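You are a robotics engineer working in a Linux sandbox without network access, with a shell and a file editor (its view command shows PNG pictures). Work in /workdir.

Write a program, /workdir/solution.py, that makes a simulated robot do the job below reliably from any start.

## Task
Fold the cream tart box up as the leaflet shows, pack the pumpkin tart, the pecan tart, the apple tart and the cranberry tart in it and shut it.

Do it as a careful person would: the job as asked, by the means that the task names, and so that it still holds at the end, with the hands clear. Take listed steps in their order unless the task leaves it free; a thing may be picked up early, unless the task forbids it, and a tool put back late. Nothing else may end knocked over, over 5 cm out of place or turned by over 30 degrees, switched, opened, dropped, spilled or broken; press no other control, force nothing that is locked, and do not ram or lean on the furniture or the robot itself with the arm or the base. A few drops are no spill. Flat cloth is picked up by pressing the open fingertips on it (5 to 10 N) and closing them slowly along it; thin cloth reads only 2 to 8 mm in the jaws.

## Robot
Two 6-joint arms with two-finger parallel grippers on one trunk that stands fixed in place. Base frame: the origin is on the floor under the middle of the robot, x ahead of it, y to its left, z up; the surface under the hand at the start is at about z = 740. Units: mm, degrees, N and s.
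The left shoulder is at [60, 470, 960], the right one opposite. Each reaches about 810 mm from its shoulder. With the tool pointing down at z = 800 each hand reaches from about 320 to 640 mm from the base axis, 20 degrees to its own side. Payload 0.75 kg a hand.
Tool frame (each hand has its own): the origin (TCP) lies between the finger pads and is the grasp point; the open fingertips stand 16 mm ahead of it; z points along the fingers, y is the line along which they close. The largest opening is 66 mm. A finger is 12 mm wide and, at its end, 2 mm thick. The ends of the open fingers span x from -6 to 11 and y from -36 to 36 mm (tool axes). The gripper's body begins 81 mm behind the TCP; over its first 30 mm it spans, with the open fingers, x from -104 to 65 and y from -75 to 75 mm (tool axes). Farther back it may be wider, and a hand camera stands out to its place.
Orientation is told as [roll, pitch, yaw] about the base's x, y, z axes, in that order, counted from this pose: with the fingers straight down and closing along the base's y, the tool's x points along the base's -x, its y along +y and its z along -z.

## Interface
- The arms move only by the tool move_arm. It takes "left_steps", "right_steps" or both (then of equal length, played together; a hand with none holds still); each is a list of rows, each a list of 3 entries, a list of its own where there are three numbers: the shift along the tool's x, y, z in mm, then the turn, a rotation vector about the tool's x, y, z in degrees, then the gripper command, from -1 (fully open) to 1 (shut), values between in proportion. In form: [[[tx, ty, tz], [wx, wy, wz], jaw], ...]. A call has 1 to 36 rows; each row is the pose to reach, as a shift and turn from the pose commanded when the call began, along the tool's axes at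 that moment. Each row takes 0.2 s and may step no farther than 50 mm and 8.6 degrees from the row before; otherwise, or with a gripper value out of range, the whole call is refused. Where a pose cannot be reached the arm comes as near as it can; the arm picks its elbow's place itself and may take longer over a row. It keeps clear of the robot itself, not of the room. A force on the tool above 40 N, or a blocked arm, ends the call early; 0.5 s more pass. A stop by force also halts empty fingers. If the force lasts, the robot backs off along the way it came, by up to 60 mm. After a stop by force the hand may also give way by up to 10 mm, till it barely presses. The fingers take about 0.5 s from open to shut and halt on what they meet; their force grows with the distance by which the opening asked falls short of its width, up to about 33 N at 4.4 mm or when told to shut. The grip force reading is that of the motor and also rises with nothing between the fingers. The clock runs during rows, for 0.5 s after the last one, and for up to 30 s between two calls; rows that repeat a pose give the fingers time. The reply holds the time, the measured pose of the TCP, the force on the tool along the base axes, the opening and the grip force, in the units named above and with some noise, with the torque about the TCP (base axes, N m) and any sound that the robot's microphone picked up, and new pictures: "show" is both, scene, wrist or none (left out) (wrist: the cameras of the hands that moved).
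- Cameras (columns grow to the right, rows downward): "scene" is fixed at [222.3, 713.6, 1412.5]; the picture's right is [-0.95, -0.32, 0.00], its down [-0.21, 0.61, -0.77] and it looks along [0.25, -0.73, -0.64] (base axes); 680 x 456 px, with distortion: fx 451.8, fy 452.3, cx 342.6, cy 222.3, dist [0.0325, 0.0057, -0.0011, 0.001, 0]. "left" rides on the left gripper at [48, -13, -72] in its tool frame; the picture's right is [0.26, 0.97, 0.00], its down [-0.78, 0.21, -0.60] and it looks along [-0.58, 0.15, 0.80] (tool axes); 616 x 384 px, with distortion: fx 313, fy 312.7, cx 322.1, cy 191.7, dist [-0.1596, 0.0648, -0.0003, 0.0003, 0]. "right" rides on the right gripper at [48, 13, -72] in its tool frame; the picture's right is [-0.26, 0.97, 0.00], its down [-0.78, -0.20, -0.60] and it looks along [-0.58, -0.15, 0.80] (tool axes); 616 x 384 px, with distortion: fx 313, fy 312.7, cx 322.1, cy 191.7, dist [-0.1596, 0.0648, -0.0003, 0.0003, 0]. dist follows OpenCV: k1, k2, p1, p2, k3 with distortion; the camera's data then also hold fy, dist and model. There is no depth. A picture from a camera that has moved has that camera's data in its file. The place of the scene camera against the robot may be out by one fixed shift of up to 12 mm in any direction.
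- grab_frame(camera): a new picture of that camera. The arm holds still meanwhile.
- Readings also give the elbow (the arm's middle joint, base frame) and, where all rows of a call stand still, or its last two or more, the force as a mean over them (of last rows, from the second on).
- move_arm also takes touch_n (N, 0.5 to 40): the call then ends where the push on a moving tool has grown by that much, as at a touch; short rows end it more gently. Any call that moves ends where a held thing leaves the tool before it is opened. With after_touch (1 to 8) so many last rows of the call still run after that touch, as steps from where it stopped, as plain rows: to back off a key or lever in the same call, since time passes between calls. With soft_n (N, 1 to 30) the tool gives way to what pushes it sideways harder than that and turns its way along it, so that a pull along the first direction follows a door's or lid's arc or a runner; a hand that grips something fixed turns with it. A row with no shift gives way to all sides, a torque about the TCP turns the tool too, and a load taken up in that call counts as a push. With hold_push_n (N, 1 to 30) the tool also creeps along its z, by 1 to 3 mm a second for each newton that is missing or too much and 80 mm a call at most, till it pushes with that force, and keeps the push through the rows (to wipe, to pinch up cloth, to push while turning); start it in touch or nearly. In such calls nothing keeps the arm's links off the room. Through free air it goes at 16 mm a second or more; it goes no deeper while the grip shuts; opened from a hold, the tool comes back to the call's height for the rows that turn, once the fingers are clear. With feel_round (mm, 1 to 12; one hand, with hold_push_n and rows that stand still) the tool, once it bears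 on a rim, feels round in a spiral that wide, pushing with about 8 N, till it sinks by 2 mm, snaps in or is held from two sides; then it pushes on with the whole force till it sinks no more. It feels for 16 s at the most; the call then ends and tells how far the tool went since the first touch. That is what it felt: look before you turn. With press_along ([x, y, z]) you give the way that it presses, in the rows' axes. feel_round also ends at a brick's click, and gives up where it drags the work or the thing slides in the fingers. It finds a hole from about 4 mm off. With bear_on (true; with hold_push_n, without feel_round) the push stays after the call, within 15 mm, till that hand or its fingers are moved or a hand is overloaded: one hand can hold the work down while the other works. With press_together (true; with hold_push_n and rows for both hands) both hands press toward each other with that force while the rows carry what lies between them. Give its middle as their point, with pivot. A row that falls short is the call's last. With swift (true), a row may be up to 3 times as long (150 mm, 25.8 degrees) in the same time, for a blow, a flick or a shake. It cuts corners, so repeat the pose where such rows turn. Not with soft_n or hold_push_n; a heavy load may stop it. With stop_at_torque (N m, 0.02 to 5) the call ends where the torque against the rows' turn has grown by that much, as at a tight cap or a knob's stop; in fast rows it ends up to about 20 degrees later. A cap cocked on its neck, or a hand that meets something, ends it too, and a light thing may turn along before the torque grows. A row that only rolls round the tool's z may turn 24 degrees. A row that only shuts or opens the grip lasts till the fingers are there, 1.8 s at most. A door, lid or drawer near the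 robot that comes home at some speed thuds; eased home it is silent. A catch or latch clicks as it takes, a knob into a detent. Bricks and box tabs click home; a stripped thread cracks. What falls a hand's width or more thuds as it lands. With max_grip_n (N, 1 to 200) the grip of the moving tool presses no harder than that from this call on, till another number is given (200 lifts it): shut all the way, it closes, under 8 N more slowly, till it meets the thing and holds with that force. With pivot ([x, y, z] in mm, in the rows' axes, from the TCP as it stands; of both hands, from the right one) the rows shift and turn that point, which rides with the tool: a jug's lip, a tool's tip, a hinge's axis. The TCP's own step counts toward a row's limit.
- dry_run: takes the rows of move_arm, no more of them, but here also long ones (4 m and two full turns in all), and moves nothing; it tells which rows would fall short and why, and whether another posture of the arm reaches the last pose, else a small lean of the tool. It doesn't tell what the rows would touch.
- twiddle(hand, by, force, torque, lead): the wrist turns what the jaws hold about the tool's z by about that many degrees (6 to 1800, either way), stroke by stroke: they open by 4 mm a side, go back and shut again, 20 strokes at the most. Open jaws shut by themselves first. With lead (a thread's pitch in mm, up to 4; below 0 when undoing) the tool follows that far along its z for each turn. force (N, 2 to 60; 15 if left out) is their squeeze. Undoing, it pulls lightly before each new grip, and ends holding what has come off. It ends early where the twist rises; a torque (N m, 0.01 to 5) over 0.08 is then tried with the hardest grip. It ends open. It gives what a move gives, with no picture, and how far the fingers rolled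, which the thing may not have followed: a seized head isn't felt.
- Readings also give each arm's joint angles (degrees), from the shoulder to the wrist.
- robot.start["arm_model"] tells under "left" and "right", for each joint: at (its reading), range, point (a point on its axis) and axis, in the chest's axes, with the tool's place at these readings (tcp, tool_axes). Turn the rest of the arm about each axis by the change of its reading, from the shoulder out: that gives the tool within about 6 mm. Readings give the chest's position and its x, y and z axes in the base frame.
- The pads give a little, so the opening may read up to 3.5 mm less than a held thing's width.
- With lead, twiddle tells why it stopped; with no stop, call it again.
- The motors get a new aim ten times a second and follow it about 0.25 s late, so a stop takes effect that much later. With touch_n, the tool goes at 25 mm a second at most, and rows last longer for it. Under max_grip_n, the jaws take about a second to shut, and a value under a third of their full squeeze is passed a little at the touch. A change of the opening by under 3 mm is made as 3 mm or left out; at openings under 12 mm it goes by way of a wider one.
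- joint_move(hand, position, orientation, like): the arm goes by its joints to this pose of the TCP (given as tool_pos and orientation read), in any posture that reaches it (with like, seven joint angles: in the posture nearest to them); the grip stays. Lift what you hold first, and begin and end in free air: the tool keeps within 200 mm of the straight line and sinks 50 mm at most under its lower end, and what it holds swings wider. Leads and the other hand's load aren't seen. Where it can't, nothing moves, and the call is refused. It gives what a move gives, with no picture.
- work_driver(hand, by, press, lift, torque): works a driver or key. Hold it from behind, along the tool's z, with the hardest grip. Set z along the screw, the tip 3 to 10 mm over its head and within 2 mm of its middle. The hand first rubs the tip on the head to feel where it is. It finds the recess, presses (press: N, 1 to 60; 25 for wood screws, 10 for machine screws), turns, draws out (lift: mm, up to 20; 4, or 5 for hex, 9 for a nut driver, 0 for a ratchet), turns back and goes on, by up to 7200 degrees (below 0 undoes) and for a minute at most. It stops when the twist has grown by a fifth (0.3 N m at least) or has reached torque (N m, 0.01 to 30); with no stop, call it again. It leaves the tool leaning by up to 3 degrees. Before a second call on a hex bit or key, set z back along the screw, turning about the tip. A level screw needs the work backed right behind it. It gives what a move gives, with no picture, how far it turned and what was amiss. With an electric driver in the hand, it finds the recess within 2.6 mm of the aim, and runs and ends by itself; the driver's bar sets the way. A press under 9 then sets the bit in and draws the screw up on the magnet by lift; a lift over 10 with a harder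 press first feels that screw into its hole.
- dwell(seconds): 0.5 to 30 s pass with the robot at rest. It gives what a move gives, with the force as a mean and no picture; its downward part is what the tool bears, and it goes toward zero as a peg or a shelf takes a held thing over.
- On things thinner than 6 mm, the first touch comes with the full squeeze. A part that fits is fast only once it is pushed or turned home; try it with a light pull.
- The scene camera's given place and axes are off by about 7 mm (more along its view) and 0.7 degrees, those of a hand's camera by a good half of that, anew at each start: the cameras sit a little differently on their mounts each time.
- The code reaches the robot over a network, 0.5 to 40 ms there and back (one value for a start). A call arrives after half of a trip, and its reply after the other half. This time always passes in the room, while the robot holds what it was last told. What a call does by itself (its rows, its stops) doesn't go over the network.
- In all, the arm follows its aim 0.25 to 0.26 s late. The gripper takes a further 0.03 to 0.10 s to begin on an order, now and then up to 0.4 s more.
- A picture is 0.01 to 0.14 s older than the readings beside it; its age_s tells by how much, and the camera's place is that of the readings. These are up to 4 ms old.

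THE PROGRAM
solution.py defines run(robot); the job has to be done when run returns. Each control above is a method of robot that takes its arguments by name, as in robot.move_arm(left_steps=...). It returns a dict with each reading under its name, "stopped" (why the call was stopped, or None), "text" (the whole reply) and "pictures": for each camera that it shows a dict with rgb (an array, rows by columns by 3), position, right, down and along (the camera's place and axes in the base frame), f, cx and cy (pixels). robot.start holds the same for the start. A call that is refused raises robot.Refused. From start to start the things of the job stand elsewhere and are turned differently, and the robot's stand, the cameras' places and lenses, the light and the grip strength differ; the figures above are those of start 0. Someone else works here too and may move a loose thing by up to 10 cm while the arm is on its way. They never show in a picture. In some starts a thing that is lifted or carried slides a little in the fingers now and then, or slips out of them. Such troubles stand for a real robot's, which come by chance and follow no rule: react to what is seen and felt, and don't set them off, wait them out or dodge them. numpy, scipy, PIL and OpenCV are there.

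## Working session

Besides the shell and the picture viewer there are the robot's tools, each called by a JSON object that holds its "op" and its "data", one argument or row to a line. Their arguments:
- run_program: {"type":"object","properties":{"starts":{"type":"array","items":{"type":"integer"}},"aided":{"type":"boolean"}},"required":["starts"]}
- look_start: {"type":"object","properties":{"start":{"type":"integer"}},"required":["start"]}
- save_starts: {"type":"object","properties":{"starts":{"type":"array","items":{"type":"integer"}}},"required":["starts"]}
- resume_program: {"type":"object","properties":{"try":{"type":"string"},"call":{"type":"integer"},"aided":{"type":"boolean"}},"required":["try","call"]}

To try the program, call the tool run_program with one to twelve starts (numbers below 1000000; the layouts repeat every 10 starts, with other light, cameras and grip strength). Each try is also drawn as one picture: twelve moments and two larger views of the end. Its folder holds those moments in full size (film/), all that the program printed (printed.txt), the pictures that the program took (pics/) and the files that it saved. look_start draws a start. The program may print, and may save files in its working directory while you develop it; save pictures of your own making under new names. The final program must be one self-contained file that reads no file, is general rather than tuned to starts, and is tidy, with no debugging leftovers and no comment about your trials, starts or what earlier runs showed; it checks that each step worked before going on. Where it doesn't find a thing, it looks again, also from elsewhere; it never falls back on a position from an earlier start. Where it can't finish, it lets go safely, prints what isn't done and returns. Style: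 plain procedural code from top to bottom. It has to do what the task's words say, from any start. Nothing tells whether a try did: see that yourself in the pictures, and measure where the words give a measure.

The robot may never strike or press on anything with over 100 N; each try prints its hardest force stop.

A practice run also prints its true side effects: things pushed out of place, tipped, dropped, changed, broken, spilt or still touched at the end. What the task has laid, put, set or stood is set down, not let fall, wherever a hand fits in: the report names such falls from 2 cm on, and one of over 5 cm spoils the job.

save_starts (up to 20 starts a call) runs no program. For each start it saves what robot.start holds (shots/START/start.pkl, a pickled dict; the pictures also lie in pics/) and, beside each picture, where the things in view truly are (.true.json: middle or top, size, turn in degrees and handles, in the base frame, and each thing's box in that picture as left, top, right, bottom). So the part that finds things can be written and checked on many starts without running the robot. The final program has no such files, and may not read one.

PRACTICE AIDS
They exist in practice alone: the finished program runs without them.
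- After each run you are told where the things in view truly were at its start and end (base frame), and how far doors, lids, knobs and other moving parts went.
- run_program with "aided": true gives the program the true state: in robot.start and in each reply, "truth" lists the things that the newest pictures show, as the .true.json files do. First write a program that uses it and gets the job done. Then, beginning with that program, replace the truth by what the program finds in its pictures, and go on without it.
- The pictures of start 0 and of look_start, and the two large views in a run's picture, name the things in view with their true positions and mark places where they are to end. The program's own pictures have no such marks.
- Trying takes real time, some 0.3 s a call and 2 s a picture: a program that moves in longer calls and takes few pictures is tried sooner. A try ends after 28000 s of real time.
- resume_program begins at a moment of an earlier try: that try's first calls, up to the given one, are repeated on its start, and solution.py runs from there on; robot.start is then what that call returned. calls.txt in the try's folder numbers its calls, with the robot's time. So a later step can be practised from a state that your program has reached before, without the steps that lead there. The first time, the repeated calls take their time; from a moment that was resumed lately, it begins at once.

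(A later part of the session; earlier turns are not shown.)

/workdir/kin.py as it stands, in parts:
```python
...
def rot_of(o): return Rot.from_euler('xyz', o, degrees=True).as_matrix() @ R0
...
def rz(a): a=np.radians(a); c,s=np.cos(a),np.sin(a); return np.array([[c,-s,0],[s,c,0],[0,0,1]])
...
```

{"op": "run_program", "data": {
  "starts": [0],
  "aided": true
}}

```text
start 0: the program ran to its end; ended at 39 s after 24 calls; force stops 0; side effects: none; picture: runs/005_start0/film.png
truly, at the start (base frame, mm): cream tart box middle [425.0, 19.0, 741.0], turned 13.0 degrees; pumpkin tart middle [360.0, -273.0, 762.0], turned -77.0 degrees; cream tart box inside top [424.0, 21.0, 743.0], turned 13.0 degrees; pecan tart middle [379.0, -356.0, 762.0], turned -37.0 degrees; apple tart middle [454.0, -252.0, 762.0], turned 3.0 degrees; cranberry tart middle [472.0, -335.0, 762.0], turned 43.0 degrees; cream tart box left side middle [321.0, -5.0, 741.0], turned to 0.0 degrees (shut 90.0, open 0.0); cream tart box left front ear middle [345.0, -110.0, 741.0], turned to -0.0 degrees (shut 90.0, open 0.0); cream tart box left back ear middle [296.0, 99.0, 741.0], turned to 0.0 degrees (shut 90.0, open 0.0); cream tart box front wall middle [449.0, -85.0, 741.0], turned to -0.0 degrees (shut 90.0, open 0.0); cream tart box back wall middle [400.0, 124.0, 741.0], turned to -0.0 degrees (shut 90.0, open 0.0); cream tart box wall top middle [456.0, -113.0, 741.0], turned to -0.0 degrees (shut 90.0, open 0.0); cream tart box inner wall middle [463.0, -141.0, 741.0], turned to -0.0 degrees (shut 90.0, open 0.0); cream tart box left lid wing middle [282.0, 204.0, 741.0], turned to 0.0 degrees (shut 90.0, open 0.0); serving board middle [416.0, -304.0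, 746.0], turned -77.0 degrees; cream tart box right side middle [529.0, 44.0, 741.0], turned to -0.0 degrees (shut 90.0, open 0.0)
truly, at the end (base frame, mm): cream tart box middle [425.0, 19.0, 741.0], turned 13.0 degrees; pumpkin tart middle [360.0, -273.0, 762.0], turned -77.0 degrees; cream tart box inside top [424.0, 21.0, 743.0], turned 13.0 degrees; pecan tart middle [379.0, -356.0, 762.0], turned -37.0 degrees; apple tart middle [454.0, -252.0, 762.0], turned 3.0 degrees; cranberry tart middle [472.0, -335.0, 762.0], turned 43.0 degrees; serving board middle [416.0, -304.0, 746.0], turned -77.0 degrees; cream tart box inner wall middle [463.0, -141.0, 741.0], turned to -0.0 degrees (shut 90.0, open 0.0); cream tart box left lid wing middle [282.0, 204.0, 741.0], turned to 0.0 degrees (shut 90.0, open 0.0); cream tart box lid middle [377.0, 223.0, 741.0], turned to 0.0 degrees (shut 90.0, open 0.0); cream tart box wall top middle [456.0, -113.0, 741.0], turned to -0.0 degrees (shut 90.0, open 0.0); cream tart box left back ear middle [296.0, 99.0, 741.0], turned to 0.0 degrees (shut 90.0, open 0.0); cream tart box back wall middle [400.0, 124.0, 741.0], turned to -0.0 degrees (shut 90.0, open 0.0); cream tart box lid flap middle [355.0, 318.0, 741.0], turned to 0.0 degrees (shut 90.0, open 0.0); cream tart box front wall middle [449.0, -85.0, 741.0], turned to -0.0 degrees (shut 90.0, open 0.0); cream tart box left front ear middle [345.0, -110.0, 741.0], turned to -0.0 degrees (shut 90.0, open 0.0)
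truly, parts that move: cream tart box left side turns from 90 (shut) to 0 (open) degrees: 0 at the start, 0 to 0 on the way, 0 at the end; cream tart box left front ear turns from 90 (shut) to 0 (open) degrees: -0 at the start, -0 to -0 on the way, -0 at the end; cream tart box left back ear turns from 90 (shut) to 0 (open) degrees: 0 at the start, 0 to 0 on the way, 0 at the end; cream tart box front wall turns from 90 (shut) to 0 (open) degrees: -0 at the start, -0 to -0 on the way, -0 at the end; cream tart box back wall turns from 90 (shut) to 0 (open) degrees: -0 at the start, -0 to -0 on the way, -0 at the end; cream tart box wall top turns from 90 (shut) to 0 (open) degrees: -0 at the start, -0 to -0 on the way, -0 at the end; cream tart box inner wall turns from 90 (shut) to 0 (open) degrees: -0 at the start, -0 to -0 on the way, -0 at the end; cream tart box left lid wing turns from 90 (shut) to 0 (open) degrees: 0 at the start, 0 to 0 on the way, 0 at the end
+01 -7.60044430e-03
  1.06327165e+02 -1.50159427e+01]
0 [366.27792152 264.42281292 915.55013897] [ 3.38753056e+01  3.16089473e+01  7.95321287e+01 -1.02487747e-02
  1.05510040e+02 -1.50157007e+01]
0 [298.92110305 290.03320795 805.55013897] [ 3.69964313e+01  3.21479677e+01  1.03969802e+02 -1.15730798e-02
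  8.05333459e+01 -1.50131263e+01]
0 [415.45009282 316.41120625 805.55013897] [ 2.33739341e+01  4.51071132e+01  7.78908377e+01 -9.56054434e-03
  9.36531650e+01 -1.50131198e+01]
0 [465.10181482 235.77947176 805.55013897] [ 3.00390622e+01  6.39887140e+01  3.98575514e+01 -9.02266957e-03
  1.12804851e+02 -1.50143631e+01]
0 [290.43542219 196.07452021 805.55013897] [ 4.99339431e+01  4.03912089e+01  8.73827630e+01 -1.00887100e-02
  8.88771440e+01 -1.50130463e+01]
0 [308.643272   118.27405056 805.55013897] [ 5.47467180e+01  5.35343056e+01  6.09226631e+01 -9.04067610e-03
  1.02194147e+02 -1.50134735e+01]
20 [460.22143348 167.5590456  829.76962116] [ 3.70795568e+01  5.07721069e+01  5.51009887e+01 -4.51208937e-03
  9.07780209e+01 -1.50135551e+01]
30 [453.02435607  75.30806248 835.7247841 ] [ 4.51220642e+01  5.63990827e+01  4.16230386e+01 -2.14790552e-03
  8.86289954e+01 -1.50134266e+01]
20 [330.86548219  27.70435191 819.76962116] [ 5.85180496e+01  5.63713501e+01  4.61404601e+01 -4.40886206e-03
  9.41393063e+01 -1.50134299e+01]
40 [3.21911365e+02 6.70402155e-01 8.44027915e+02] [ 6.08360394e+01  4.14455769e+01  6.83651477e+01  2.17214110e-04
  6.68403924e+01 -1.50149723e+01]
20 [389.14510244 -95.80274599 939.76962116] [ 4.86668560e+01  4.53617033e+01  4.40469520e+01 -4.74796478e-03
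  1.07242461e+02 -1.50149779e+01]
20 [ 422.37124372 -147.93467236  859.76962116] [ 4.16316991e+01  4.45136546e+01  6.10849270e+01 -4.63273088e-03
  9.10525348e+01 -1.50139811e+01]
10 [ 388.03042754 -141.13062717  806.34337116] [ 4.50760789e+01  5.26243638e+01  5.87864031e+01 -6.78167023e-03
  9.52403493e+01 -1.50133483e+01]
30 [ 477.74674429 -123.36773772  815.7247841 ] [ 3.96855557e+01  5.31975239e+01  5.17726857e+01 -2.20827663e-03
  8.16809071e+01 -1.50134823e+01]
20 [ 449.51275543 -168.91405407  789.76962116] [ 3.77051982e+01  5.19209503e+01  6.09512991e+01 -4.60453712e-03
  8.37788671e+01 -1.50132147e+01]
10 [352.23575184 -69.0948743  806.34337116] [ 5.39127856e+01  6.17584327e+01  4.05952815e+01 -6.62865804e-03
  1.04297402e+02 -1.50137084e+01]
10 [ 472.34503467 -302.93456052  876.34337116] [ 2.20589232e+01  4.25276153e+01  6.40538014e+01 -7.08661710e-03
  1.00069699e+02 -1.50144145e+01]
```

```bash
cd /workdir; cat > mont.py <<'EOF'
import sys,cv2,numpy as np,glob,pickle
# mont.py run cols scale idx:cam ...
def mont(ims,cols,out='v/a.png',scale=1):
    ims=[cv2.resize(i,None,fx=scale,fy=scale,interpolation=cv2.INTER_AREA if scale<1 else cv2.INTER_CUBIC) for i in ims]
    H=max(i.shape[0] for i in ims);W=max(i.shape[1] for i in ims)
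    rows=-(-len(ims)//cols); M=np.zeros((rows*H,cols*W,3),np.uint8)
    for k,i in enumerate(ims): M[k//cols*H:k//cols*H+i.shape[0],k%cols*W:k%cols*W+i.shape[1]]=i
    cv2.imwrite(out,M)
if __name__=='__main__':
    run=glob.glob(f'runs/{int(sys.argv[1]):03d}_*')[0]
    ims=[]
    for a in sys.argv[4:]:
        for f in sorted(glob.glob(f'{run}/pics/{a}*.png')):
            im=cv2.imread(f); cv2.putText(im,f.split('/')[-1][:-4],(5,18),0,0.6,(0,255,255),2); ims.append(im)
    mont(ims,int(sys.argv[2]),scale=float(sys.argv[3]))
EOF
python3 -c "
import cv2
from mont import mont
mont([cv2.imread(f'runs/005_start0/pics/00{i}_left.png')[::-1,::-1] for i in range(1,5)],2,scale=1.3)"; grep -c . runs/005_start0/printed.txt; grep '!!\|UNRE' runs/005_start0/printed.txt
```

```text
47
UNREACHABLE leaf left [3] 609.7070351519188
  !! leaf None ['left hand out of reach, approached as far as the arm can: row 4 (row 4: the arm is stretched; short by 10.0 mm and 1.0 degrees)'][ WARN:0@0.058] global loadsave.cpp:275 findDecoder imread_('runs/005_start0/pics/004_left.png'): can't open/read file: check file path/integrity
Traceback (most recent call last):
  File "<string>", line 4, in <module>
    mont([cv2.imread(f'runs/005_start0/pics/00{i}_left.png')[::-1,::-1] for i in range(1,5)],2,scale=1.3)
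          ~~~~~~~~~~~~~~~~~~~~~~~~~~~~~~~~~~~~~~~~~~~~~~~~~~^^^^^^^^^^^
TypeError: 'NoneType' object is not subscriptable
```

View /workdir/v/a.png

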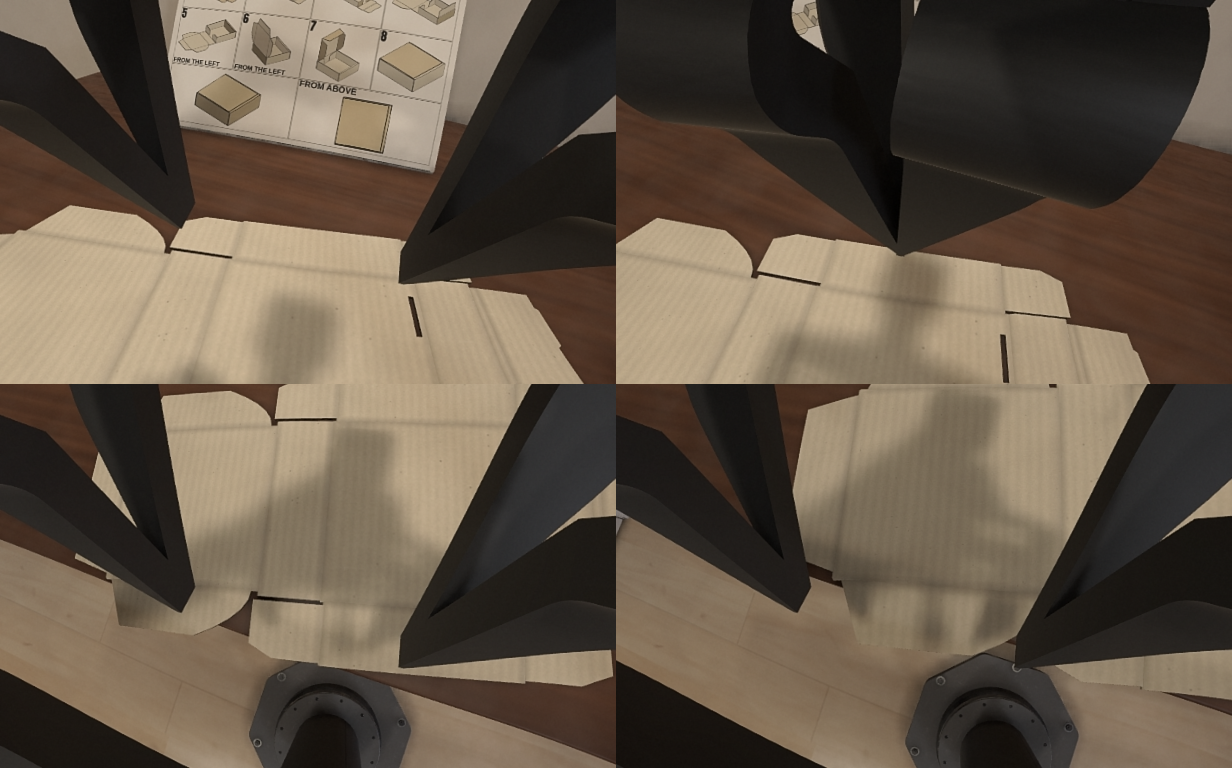

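```bash
cd /workdir; ls runs/005_start0/pics | grep png | tr '\n' ' '; python3 -c "
import cv2,pickle
from mont import mont
L=pickle.load(open('runs/005_start0/log.pkl','rb'))
print([(i,d['tag'],list(d['pictures'])) for i,d in enumerate(L)])
mont([d['pictures']['left']['rgb'][::-1,::-1,::-1] for d in L if d['tag']=='leaf'],2,scale=1.3)"
```

```text
000_left.png 000_right.png 000_scene.png 001_left.png 002_left.png 003_left.png 005_left.png 006_left.png 007_left.png 008_left.png 010_left.png 011_left.png 012_left.png 013_left.png 015_left.png 016_left.png 017_left.png 018_left.png 020_left.png 022_right.png 024_right.png 025_right.png 026_right.png 027_right.png 028_right.png 030_right.png [(0, 'start', ['scene', 'right', 'left']), (1, 'leaf', ['left']), (2, 'leaf', ['left']), (3, 'leaf', ['left']), (4, 'leaf', ['left']), (5, 'blank', ['left']), (6, 'blank', ['left']), (7, 'blank', ['left']), (8, 'blank', ['left']), (9, 'blank', ['left']), (10, 'blank', ['left']), (11, 'blank', ['left']), (12, 'blank', ['left']), (13, 'blank', ['left']), (14, 'blank', ['left']), (15, 'blank', ['left']), (16, 'blank', ['left']), (17, '', []), (18, 'blank', ['right']), (19, 'blank', ['right']), (20, 'blank', ['right']), (21, 'blank', ['right']), (22, 'blank', ['right']), (23, 'blank', ['right']), (24, 'blank', ['right'])]
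```

View /workdir/v/a.png

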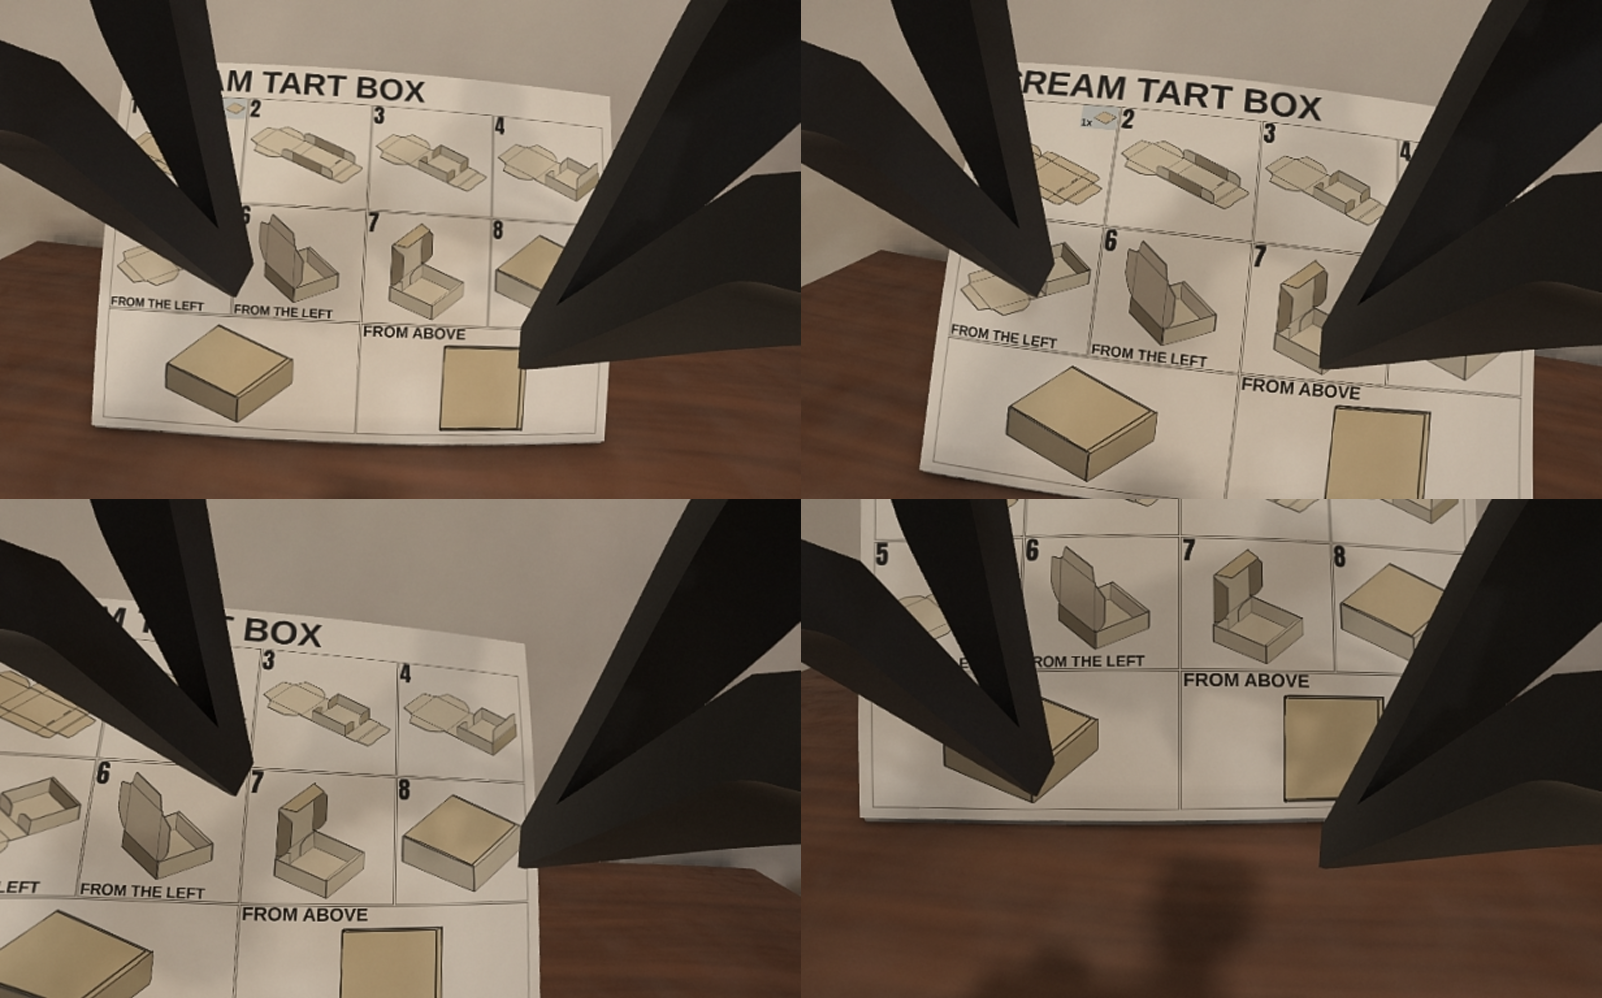

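```bash
cd /workdir; cat > vis0.py <<'EOF'
import numpy as np, cv2
from kin import *
def cam_of(pic):
    C=np.column_stack([pic['right'],pic['down'],pic['along']]); U,_,Vt=np.linalg.svd(C)
    return np.array(pic['position'],float),U@Vt
def project(pic,P,cam=None):
    c,C=cam or cam_of(pic)
    X=(np.asarray(P,float)-c)@C
    z=np.maximum(X[...,2],1e-3); x=X[...,0]/z; y=X[...,1]/z
    k1,k2,p1,p2,k3=pic['dist']; r2=x*x+y*y; f=1+k1*r2+k2*r2*r2+k3*r2**3
    xd=x*f+2*p1*x*y+p2*(r2+2*x*x); yd=y*f+p1*(r2+2*y*y)+2*p2*x*y
    return np.stack([pic['f']*xd+pic['cx'],pic['fy']*yd+pic['cy']],-1)
def ortho(pic,c,yaw,z=743,s=2,ur=(-160,160),vr=(-220,360),cam=None):
    v,u=np.meshgrid(np.arange(vr[0],vr[1],1/s),np.arange(ur[0],ur[1],1/s))
    P=np.stack([u,v,0*u],-1)@rz(yaw).T+[c[0],c[1],z]
    px=project(pic,P,cam).astype(np.float32)
    return cv2.remap(pic['rgb'][...,::-1],px[...,0],px[...,1],cv2.INTER_LINEAR)
EOF
python3 -c "
import cv2,pickle,numpy as np
from mont import mont
from vis0 import *
L=pickle.load(open('runs/005_start0/log.pkl','rb'))
ims=[]
for i in (5,6,7,18):
    pic=list(L[i]['pictures'].values())[0]; im=ortho(pic,(425,19),13,s=1.4)
    for u in (-81.5,81.5): cv2.line(im,(0,int((u+160)*1.4)),(2000,int((u+160)*1.4)),(0,0,255))
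    for v in (-81.5,81.5): cv2.line(im,(int((v+220)*1.4),0),(int((v+220)*1.4),2000),(0,0,255))
    ims.append(im)
mont(ims,2)"
```

```text
(no output)
```

View /workdir/v/a.png

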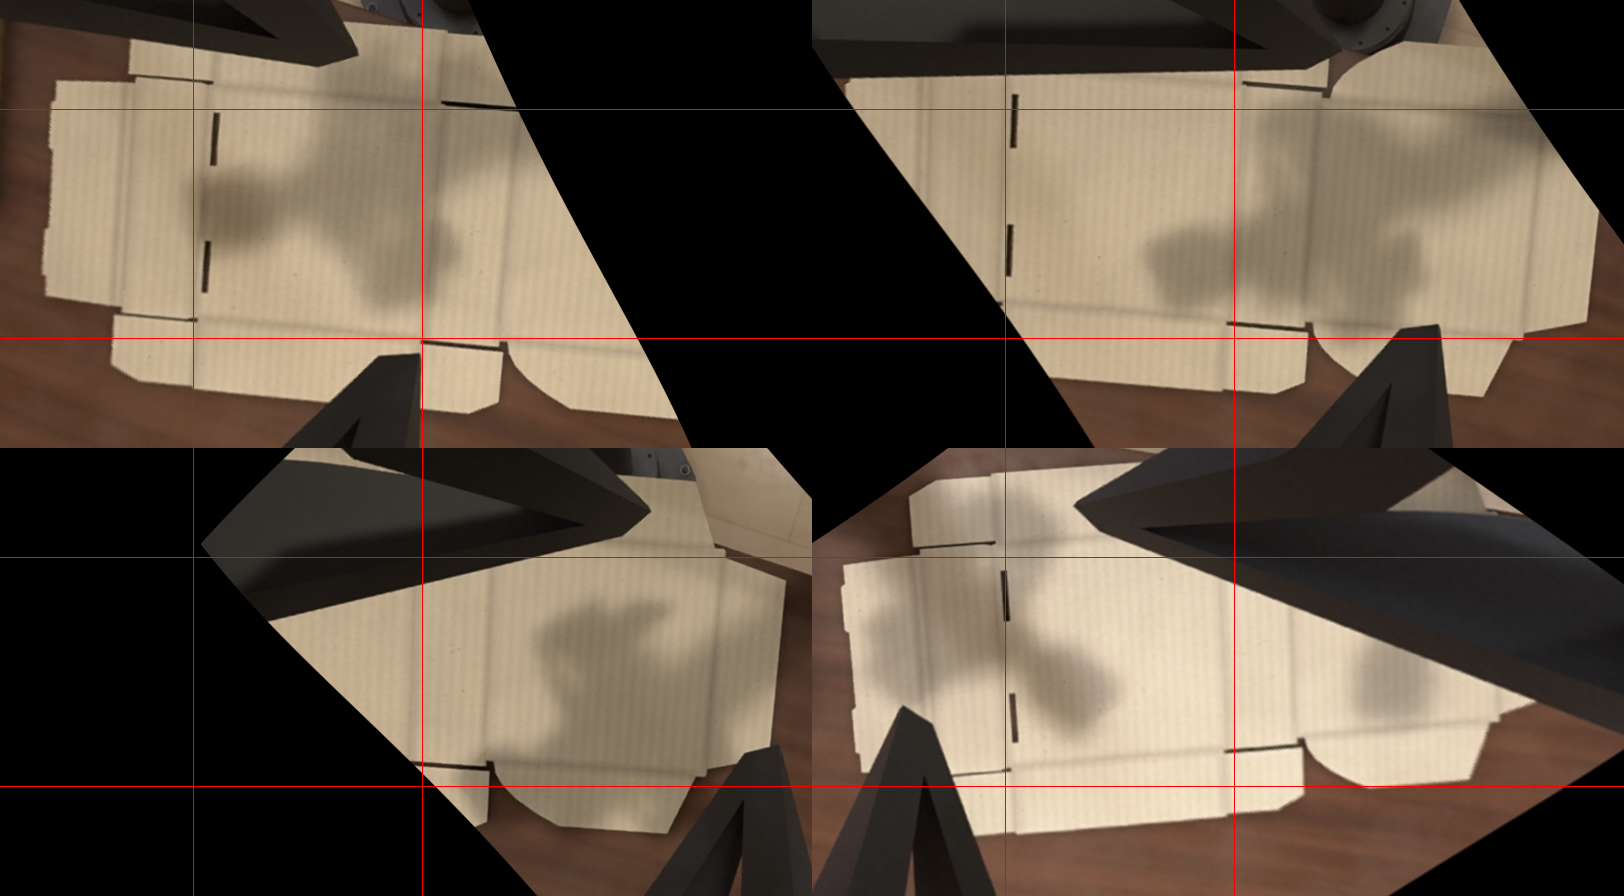

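```bash
cd /workdir; python3 -c "
import cv2,pickle,numpy as np
from mont import mont
from vis0 import *
L=pickle.load(open('runs/005_start0/log.pkl','rb'))
mont([list(L[i]['pictures'].values())[0]['rgb'][...,::-1] for i in (9,13,20,22)],2,scale=1.3)"
```

```text
(no output)
```

View /workdir/v/a.png

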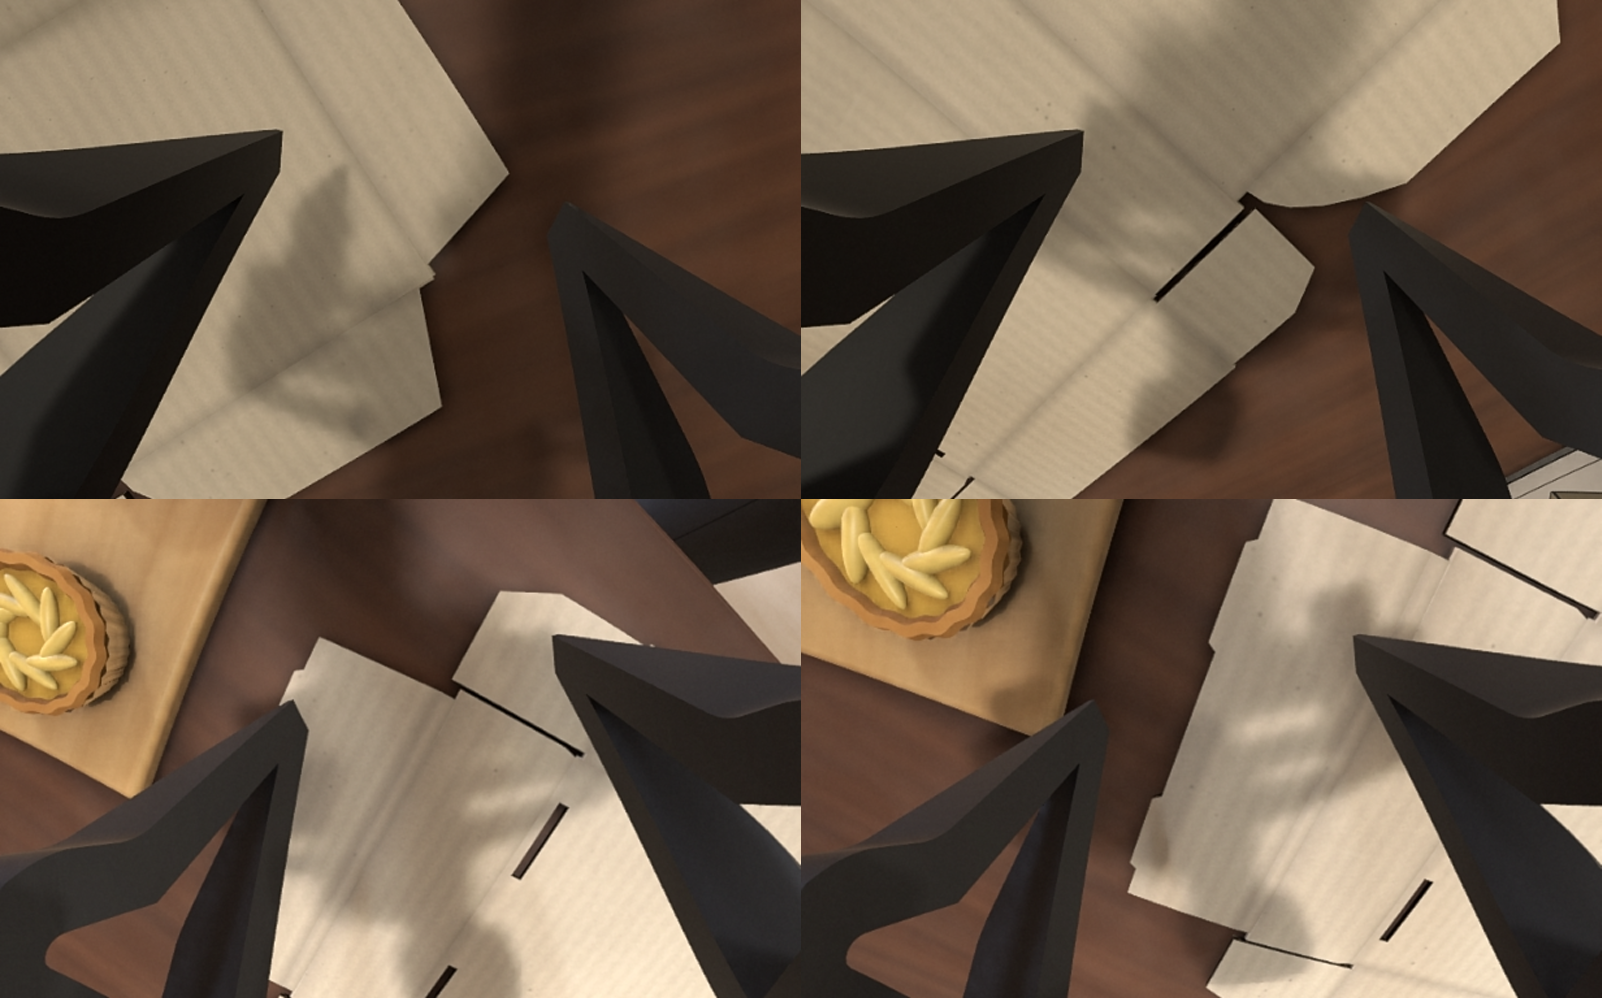

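```bash
cd /workdir; cat > fit0.py <<'EOF'
import cv2,pickle,numpy as np
from mont import mont
from vis0 import *
from scipy.optimize import least_squares
from scipy.ndimage import map_coordinates
L=pickle.load(open('runs/005_start0/log.pkl','rb'))
# half outline, going from front (-v) to back (+v) on +u side
H=np.array([(0,-187),(27,-187),(28.5,-190),(60,-190),(61.5,-187),(76,-187),(79,-138.7),(79,-132.5),(83,-132.5),(83,-81.5),(81.5,-78),(85,-78),(85,-137),(120,-137),(130,-119),(130,-78),(132,-78),(132,78),(130,78),(130,119),(120,137),(85,137),(85,78),(81.5,78),(81.5,134),(77.5,134),(77.5,139),(86,141),(96,148),(107,162),(117,183),(117,261),(77.5,279),(77.5,286),(74,286),(62,328),(0,328)],float)
SL=np.array([(27,-77),(27,-73),(64,-73),(64,-77)],float)
def segs(H,SL):
    S=[]
    for sg in (1,-1):
        for P,closed in ((H,False),(SL,True)):
            Q=P*[sg,1]
            for i in range(len(Q)-(0 if closed else 1)): S.append((Q[i],Q[(i+1)%len(Q)],sg))
    return S
def samples():
    out=[]
    for k,(a,b,sg) in enumerate(segs(H,SL)):
        l=np.linalg.norm(b-a)
        if l<5: continue
        n=max(1,int((l-3)/3))
        for t in (np.arange(n)+.5)/n: out.append((k,(1.5+t*(l-3))/l))
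    return np.array(out)
SM=samples(); K=SM[:,0].astype(int); T=SM[:,1]
def pts(H,SL):
    S=segs(H,SL); A=np.array([s[0] for s in S])[K];B=np.array([s[1] for s in S])[K];sg=np.array([s[2] for s in S])[K]
    P=A+(B-A)*T[:,None]; d=(B-A)/np.linalg.norm(B-A,axis=1)[:,None]
    return P,d,sg
def W(P): return np.c_[P,0*P[:,0]]@rz(13.2).T+[425,19.3,743]
FING={'left':[[(0,110),(222,92),(224,135),(96,384),(0,384)],[(414,180),(434,148),(616,262),(616,384),(450,384)]],
      'right':[[(0,272),(222,147),(243,176),(200,384),(0,384)],[(420,95),(616,113),(616,384),(545,384),(420,135)]]}
def fmask(h):
    m=np.zeros((384,616),np.uint8)
    for p in FING[h]: cv2.fillPoly(m,[np.array(p)],1)
    return cv2.dilate(m,np.ones((11,11)))
def campose(pic,x):
    c,C=cam_of(pic); return c+x[:3],Rot.from_rotvec(x[3:6],degrees=True).as_matrix()@C
def measure(h,pic,x,H,SL,R):
    P,d,sg=pts(H,SL); cam=campose(pic,x)
    p=project(pic,W(P),cam); out=np.c_[d[:,1],-d[:,0]]*sg[:,None]
    t=project(pic,W(P+d*.5),cam)-p; t/=np.linalg.norm(t,axis=1)[:,None]; n=np.c_[t[:,1],-t[:,0]]
    n*=np.sign(((project(pic,W(P+out*.5),cam)-p)*n).sum(1))[:,None]
    X=(W(P)-cam[0])@cam[1]
    ok=(p[:,0]>4)&(p[:,0]<611)&(p[:,1]>4)&(p[:,1]<379)&(X[:,2]>30)&(np.abs(X[:,0]/X[:,2])<1.3)
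    g=cv2.GaussianBlur(pic['rgb'][...,1].astype(np.float32),(0,0),.7)
    s=np.arange(-R,R+.01,.25); Q=p[:,None]+n[:,None]*s[:,None]
    v=map_coordinates(g,[Q[...,1],Q[...,0]],order=1,mode='nearest')
    gr=v[:,:-6]-v[:,6:]; i=gr.argmax(1); best=gr.max(1); off=s[i+3]
    e=p+n*off[:,None]
    ok&=(best>15)&(i>0)&(i<gr.shape[1]-1)&(fmask(h)[np.clip(e[:,1].astype(int),0,383),np.clip(e[:,0].astype(int),0,615)]==0)
    return ok,e,n
V=[(list(d['pictures'])[0],list(d['pictures'].values())[0],d) for d in L if d['tag']=='blank'][:-1]
xs=[]
for h,pic,d in V:
    best=None
    for yaw in (-5,0,5):
      for ox,oy in ((0,0),(8,0),(-8,0),(0,8),(0,-8)):
        x=np.array([ox,oy,0,0,0,yaw],float)
        for R in (30,20,12,6,4):
            ok,e,n=measure(h,pic,x,H,SL,R); Pw=W(pts(H,SL)[0])[ok]
            f=lambda x:np.r_[((project(pic,Pw,campose(pic,x))-e[ok])*n[ok]).sum(1),x[:3]*.2,x[3:]*.5]
            r=least_squares(f,x,loss='cauchy',f_scale=R/4,max_nfev=10); x=r.x
        sc=(np.abs(r.fun[:-6])<2).sum()
        if best is None or sc>best[0]: best=(sc,x)
    xs.append(best[1])
xs=np.array(xs)
for it in range(4):
    M=[measure(h,pic,x,H,SL,4 if it<2 else 3) for (h,pic,d),x in zip(V,xs)]
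    H0,S0=H.copy(),SL.copy()
    def f(z):
        X=z[:xs.size].reshape(-1,6); Hh=z[xs.size:-8].reshape(-1,2); Ss=z[-8:].reshape(-1,2)
        Pw=W(pts(Hh,Ss)[0]); r=[]
        for (h,pic,d),x,(ok,e,n) in zip(V,X,M): r+=[((project(pic,Pw[ok],campose(pic,x))-e[ok])*n[ok]).sum(1),x[:3]*.03,x[3:]*.05]
        r+=[(Hh-H0).ravel()*.3,(Ss-S0).ravel()*.3,Hh[[0,-1],0]*10,[(Hh[16,1]+Hh[17,1])*30]]
        return np.concatenate(r)
    r=least_squares(f,np.r_[xs.ravel(),H.ravel(),SL.ravel()],loss='soft_l1',f_scale=.5,max_nfev=8)
    xs=r.x[:xs.size].reshape(-1,6);H=r.x[xs.size:-8].reshape(-1,2);SL=r.x[-8:].reshape(-1,2)
    print(np.median(np.abs(r.fun)))
np.set_printoptions(suppress=True,precision=1,linewidth=150)
print(H.round(1).tolist(),SL.round(1).tolist())
for (h,pic,d),x,m in zip(V,xs,M):
    c,C=cam_of(pic); c2,C2=campose(pic,x); p=np.array(d[h+'_tool_pos']); p2=c2+C2@C.T@(p-c)
    print(h,m[0].sum(),'cam',x[:3],'rot',x[3:],'rot tool',rot_of(d[h+'_orientation']).T@x[3:],'tcp',p2-p,'sag',p-d['cmd'][h][0],q6(d[h+'_joint angles']))
pickle.dump((V,xs,H,SL),open('fit0.pkl','wb'))
acc=[]
for (h,pic,d),x in zip(V,xs):
    o=ortho(pic,(425,19.3),13.2,s=3,cam=campose(pic,x),ur=(-140,140),vr=(-200,340)).astype(np.float32)
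    p2=dict(pic); p2['rgb']=np.dstack([1-fmask(h)]*3)*255
    m=ortho(p2,(425,19.3),13.2,s=3,cam=campose(pic,x),ur=(-140,140),vr=(-200,340))>250
    acc.append((o*m,m))
im=(sum(a for a,m in acc)/np.maximum(sum(m.astype(int) for a,m in acc),1)).astype(np.uint8)
for a,b,sg in segs(H,SL):
    if sg<0: cv2.line(im,(int((a[1]+200)*3),int((a[0]+140)*3)),(int((b[1]+200)*3),int((b[0]+140)*3)),(0,0,255))
cv2.imwrite('v/a.png',im)
EOF
time python3 fit0.py
```

```text
0.13318374508939262
0.09948189946976865
0.04197059566865918
0.03371105964854658
[[0.0, -187.2], [27.0, -187.2], [28.5, -190.2], [60.0, -190.2], [61.5, -187.2], [75.6, -187.2], [78.5, -138.7], [78.5, -132.5], [82.8, -132.5], [82.6, -81.5], [81.5, -78.0], [84.5, -78.0], [84.5, -137.1], [120.2, -137.1], [130.2, -117.2], [130.2, -78.0], [132.1, -78.0], [132.3, 78.0], [130.2, 78.1], [130.4, 117.1], [120.4, 137.2], [84.6, 137.3], [84.5, 77.9], [81.3, 78.0], [81.4, 134.0], [77.7, 134.0], [77.6, 139.5], [85.8, 141.6], [94.9, 147.6], [106.3, 161.2], [119.8, 186.2], [119.9, 262.7], [77.9, 279.4], [77.9, 286.0], [72.5, 285.6], [60.5, 328.9], [-0.0, 328.9]] [[27.0, -76.3], [27.0, -71.9], [64.0, -71.9], [64.0, -76.4]]
left 385 cam [ -6.8  -9.  -12.8] rot [-0.6 -2.1  5.2] rot tool [-0.3 -1.7 -5.4] tcp [ -1.7  -7.9 -11.8] sag [2.7 2.1 6.9] [ 50.9  45.5  40.3  -0.8 109.6 -15.2]
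left 234 cam [ -6.7  -7.4 -12.6] rot [ 0.4 -2.9  4.9] rot tool [-0.3 -1.8 -5.4] tcp [ -1.7  -5.8 -12.1] sag [ 3.3  0.6 -3.5] [ 43.1  33.7  66.9  -0.4 106.  -15.3]
left 164 cam [ -7.   -6.3 -12.4] rot [ 1.4 -3.3  4.6] rot tool [-0.2 -1.9 -5.5] tcp [ -2.1  -4.2 -12.4] sag [ 4.2  0.3 -2.8] [ 33.6  32.5  78.5  -0.2 105.6 -15.4]
left 26 cam [ -6.2  -1.4 -11.5] rot [-0.5 -3.   4.9] rot tool [ 0.9 -3.  -4.8] tcp [ -1.6  -2.  -11.4] sag [ 7.6 -0.6  6. ] [ 36.5  31.2 103.3  -0.4  80.5 -15.3]
left 72 cam [ -5.5  -6.4 -12.5] rot [ 2.4 -2.5  4.8] rot tool [-0.1 -1.3 -5.7] tcp [ -1.8  -2.7 -12.4] sag [ 4.4 -0.4  4.9] [ 23.3  44.7  77.3  -0.2  93.7 -15.6]
left 103 cam [ -8.5  -4.7 -13.3] rot [ 1.6 -3.2  4.6] rot tool [-0.3 -2.  -5.5] tcp [ -3.7  -2.2 -13.1] sag [ 4.4 -1.8  7.7] [ 29.9  63.8  38.4   0.1 113.4 -15.3]
left 78 cam [ -7.9  -4.8 -13.6] rot [ 0.5 -3.4  4.6] rot tool [-0.  -1.7 -5.4] tcp [ -3.   -3.9 -13.5] sag [ 3.6  0.7 -2.9] [ 49.8  41.2  86.6  -0.7  89.1 -15.3]
left 92 cam [ -9.2  -3.4 -14.2] rot [ 0.1 -3.5  4.8] rot tool [-0.  -1.9 -5.6] tcp [ -4.   -3.1 -14. ] sag [2.8 1.5 7.4] [ 54.7  52.2  61.8  -0.7 101.8 -15.2]
left 152 cam [ -6.5  -7.4 -12.7] rot [ 0.4 -2.6  5.2] rot tool [-0.7 -1.7 -5.5] tcp [ -1.4  -4.8 -11.7] sag [-1.8  3.  -7.5] [ 37.   51.6  55.3  -0.3  90.9 -15.1]
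left 211 cam [ -5.1  -8.1 -11. ] rot [-0.9 -1.5  5.4] rot tool [-0.3 -1.7 -5.4] tcp [-0.4 -6.3 -9.7] sag [-0.9  1.3  8.8] [ 45.2  54.9  42.9  -0.2  88.4 -15.4]
left 155 cam [ -7.8  -7.7 -12.4] rot [-0.7 -2.1  5.3] rot tool [-0.4 -1.6 -5.5] tcp [ -2.5  -7.1 -11.5] sag [ 0.2 -0.5  6.3] [ 58.8  55.2  47.1  -0.9  93.5 -15.1]
left 185 cam [ -6.8 -10.6 -10.3] rot [-1.6 -0.6  5.4] rot tool [-0.4 -1.5 -5.4] tcp [-1.8 -9.9 -8.8] sag [ 1.   3.3 -5.3] [ 60.8  42.1  68.2  -0.8  67.3 -15.3]
right 377 cam [-6.9  4.7 -2.1] rot [ 1.5 -2.4 -4.1] rot tool [ 0.3 -2.7  4.2] tcp [-1.9  5.5 -0.7] sag [0.7 0.1 0.3] [ 48.6  45.5  43.7  -0.1 107.3 -14.8]
right 281 cam [-6.5  5.7 -1.8] rot [ 1.1 -2.6 -4. ] rot tool [ 0.4 -2.6  4.1] tcp [-1.5  5.6 -0.4] sag [ 1.1  0.1 -4.1] [ 41.6  45.5  60.2  -0.2  91.5 -14.9]
right 108 cam [-6.8  5.7 -2.3] rot [ 0.7 -3.1 -3.8] rot tool [ 0.5 -2.6  4.2] tcp [-1.5  6.  -1.5] sag [ 1.4 -0.5  1. ] [ 45.   52.7  58.5  -0.2  95.3 -14.9]
right 187 cam [-7.1  5.5 -1.3] rot [ 1.5 -2.1 -4.2] rot tool [ 0.4 -2.6  4.2] tcp [-2.3  5.1  0.7] sag [-1.5 -2.   1.9] [ 39.7  53.3  51.4  -0.3  82.8 -14.9]
right 171 cam [-6.1  5.8 -1.7] rot [ 1.  -2.8 -4.1] rot tool [ 0.5 -2.8  4.2] tcp [-0.8  5.5 -0.2] sag [ 1.2  1.9 -3.7] [ 37.9  53.   59.7  -0.2  84.2 -14.9]
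right 140 cam [-7.8  4.8 -2.1] rot [ 1.4 -2.9 -3.9] rot tool [ 0.4 -2.8  4.2] tcp [-2.7  6.2 -1.3] sag [ 1.4  0.6 -0.3] [ 53.9  62.3  39.8  -0.3 104.6 -14.9]/workdir/fit0.py:51: RuntimeWarning: invalid value encountered in cast
  ok&=(best>15)&(i>0)&(i<gr.shape[1]-1)&(fmask(h)[np.clip(e[:,1].astype(int),0,383),np.clip(e[:,0].astype(int),0,615)]==0)

real	0m42.433s
user	0m43.580s
sys	0m3.028s
```

View /workdir/v/a.png

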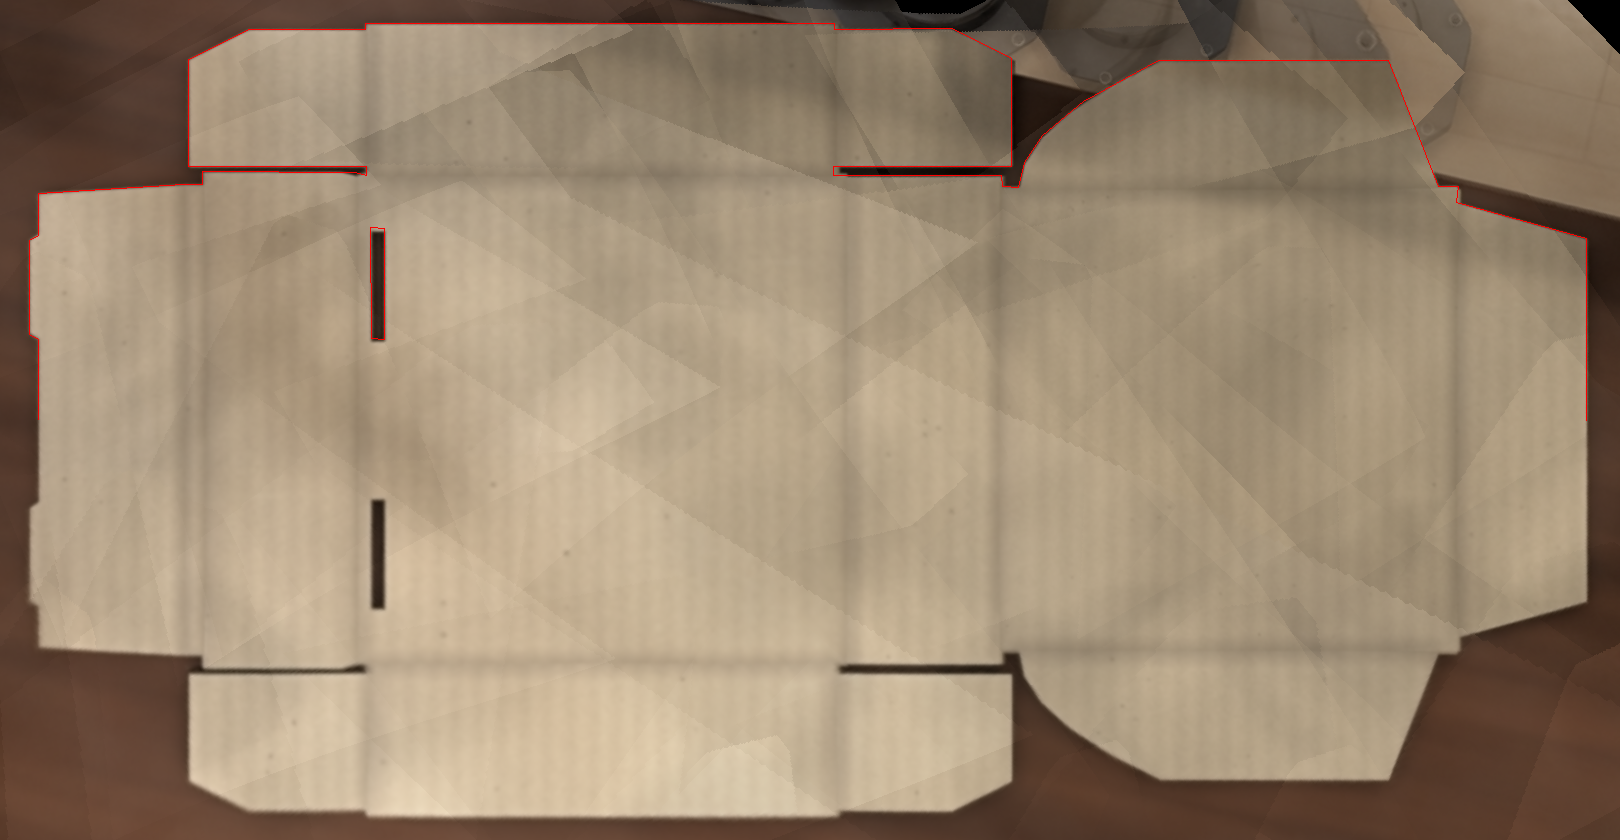

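```bash
cd /workdir; cat > t1.py <<'EOF'
import cv2,pickle,numpy as np
from mont import mont
from vis0 import *
np.set_printoptions(suppress=True,precision=2,linewidth=150)
ims=[]
for i in (0,1,2,7):
  s=pickle.load(open(f'shots/{i}/start.pkl','rb'))
  for h in ('left','right'):
    pic=s['pictures'][h]; R=rot_of(s[h+'_orientation']); p=np.array(s[h+'_tool_pos'])
    c,C=cam_of(pic); print(i,h,R.T@(c-p),(R.T@C).T.ravel(),pic['f'],pic['cx'],pic['cy'],pic['dist'][:2],pic['rgb'].shape)
    im=cv2.resize((255*(pic['rgb'][70:230,170:480,::-1]/255.)**.6).astype(np.uint8),None,fx=2.5,fy=2.5,interpolation=cv2.INTER_CUBIC)
    for x in (-6,6):
      for y in (-33,33):
        q=(project(pic,p+R@[x,y,16])-[170,70]+.5)*2.5; cv2.circle(im,tuple(q.astype(int)),3,(0,0,255) if x>0 else (0,255,0),-1)
    ims.append(im)
mont(ims,2)
EOF
python3 t1.py
```

```text
0 left [ 48.26 -13.   -73.09] [ 0.26  0.97  0.   -0.78  0.21 -0.6  -0.58  0.15  0.8 ] 313.0 322.1 191.7 [-0.16  0.06] (384, 616, 3)
0 right [ 48.75  12.94 -73.31] [-0.26  0.97  0.   -0.78 -0.2  -0.6  -0.58 -0.15  0.8 ] 313.0 322.1 191.7 [-0.16  0.06] (384, 616, 3)
1 left [ 48.4  -12.83 -73.18] [ 0.26  0.97 -0.   -0.78  0.2  -0.6  -0.58  0.15  0.8 ] 313.0 322.1 191.7 [-0.16  0.06] (384, 616, 3)
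1 right [ 47.96  12.25 -73.51] [-0.26  0.97  0.   -0.78 -0.21 -0.6  -0.58 -0.15  0.8 ] 313.0 322.1 191.7 [-0.16  0.06] (384, 616, 3)
2 left [ 48.39 -13.   -72.92] [ 0.26  0.97  0.   -0.77  0.21 -0.6  -0.58  0.15  0.8 ] 313.0 322.1 191.7 [-0.16  0.06] (384, 616, 3)
2 right [ 48.    13.13 -73.18] [-0.26  0.97  0.   -0.77 -0.2  -0.6  -0.58 -0.15  0.8 ] 313.0 322.1 191.7 [-0.16  0.06] (384, 616, 3)
7 left [ 48.89 -12.82 -73.49] [ 0.26  0.97  0.   -0.77  0.21 -0.6  -0.58  0.15  0.8 ] 313.0 322.1 191.7 [-0.16  0.06] (384, 616, 3)
7 right [ 47.98  13.6  -73.69] [-0.25  0.97 -0.   -0.78 -0.2  -0.6  -0.58 -0.15  0.8 ] 313.0 322.1 191.7 [-0.16  0.06] (384, 616, 3)
```

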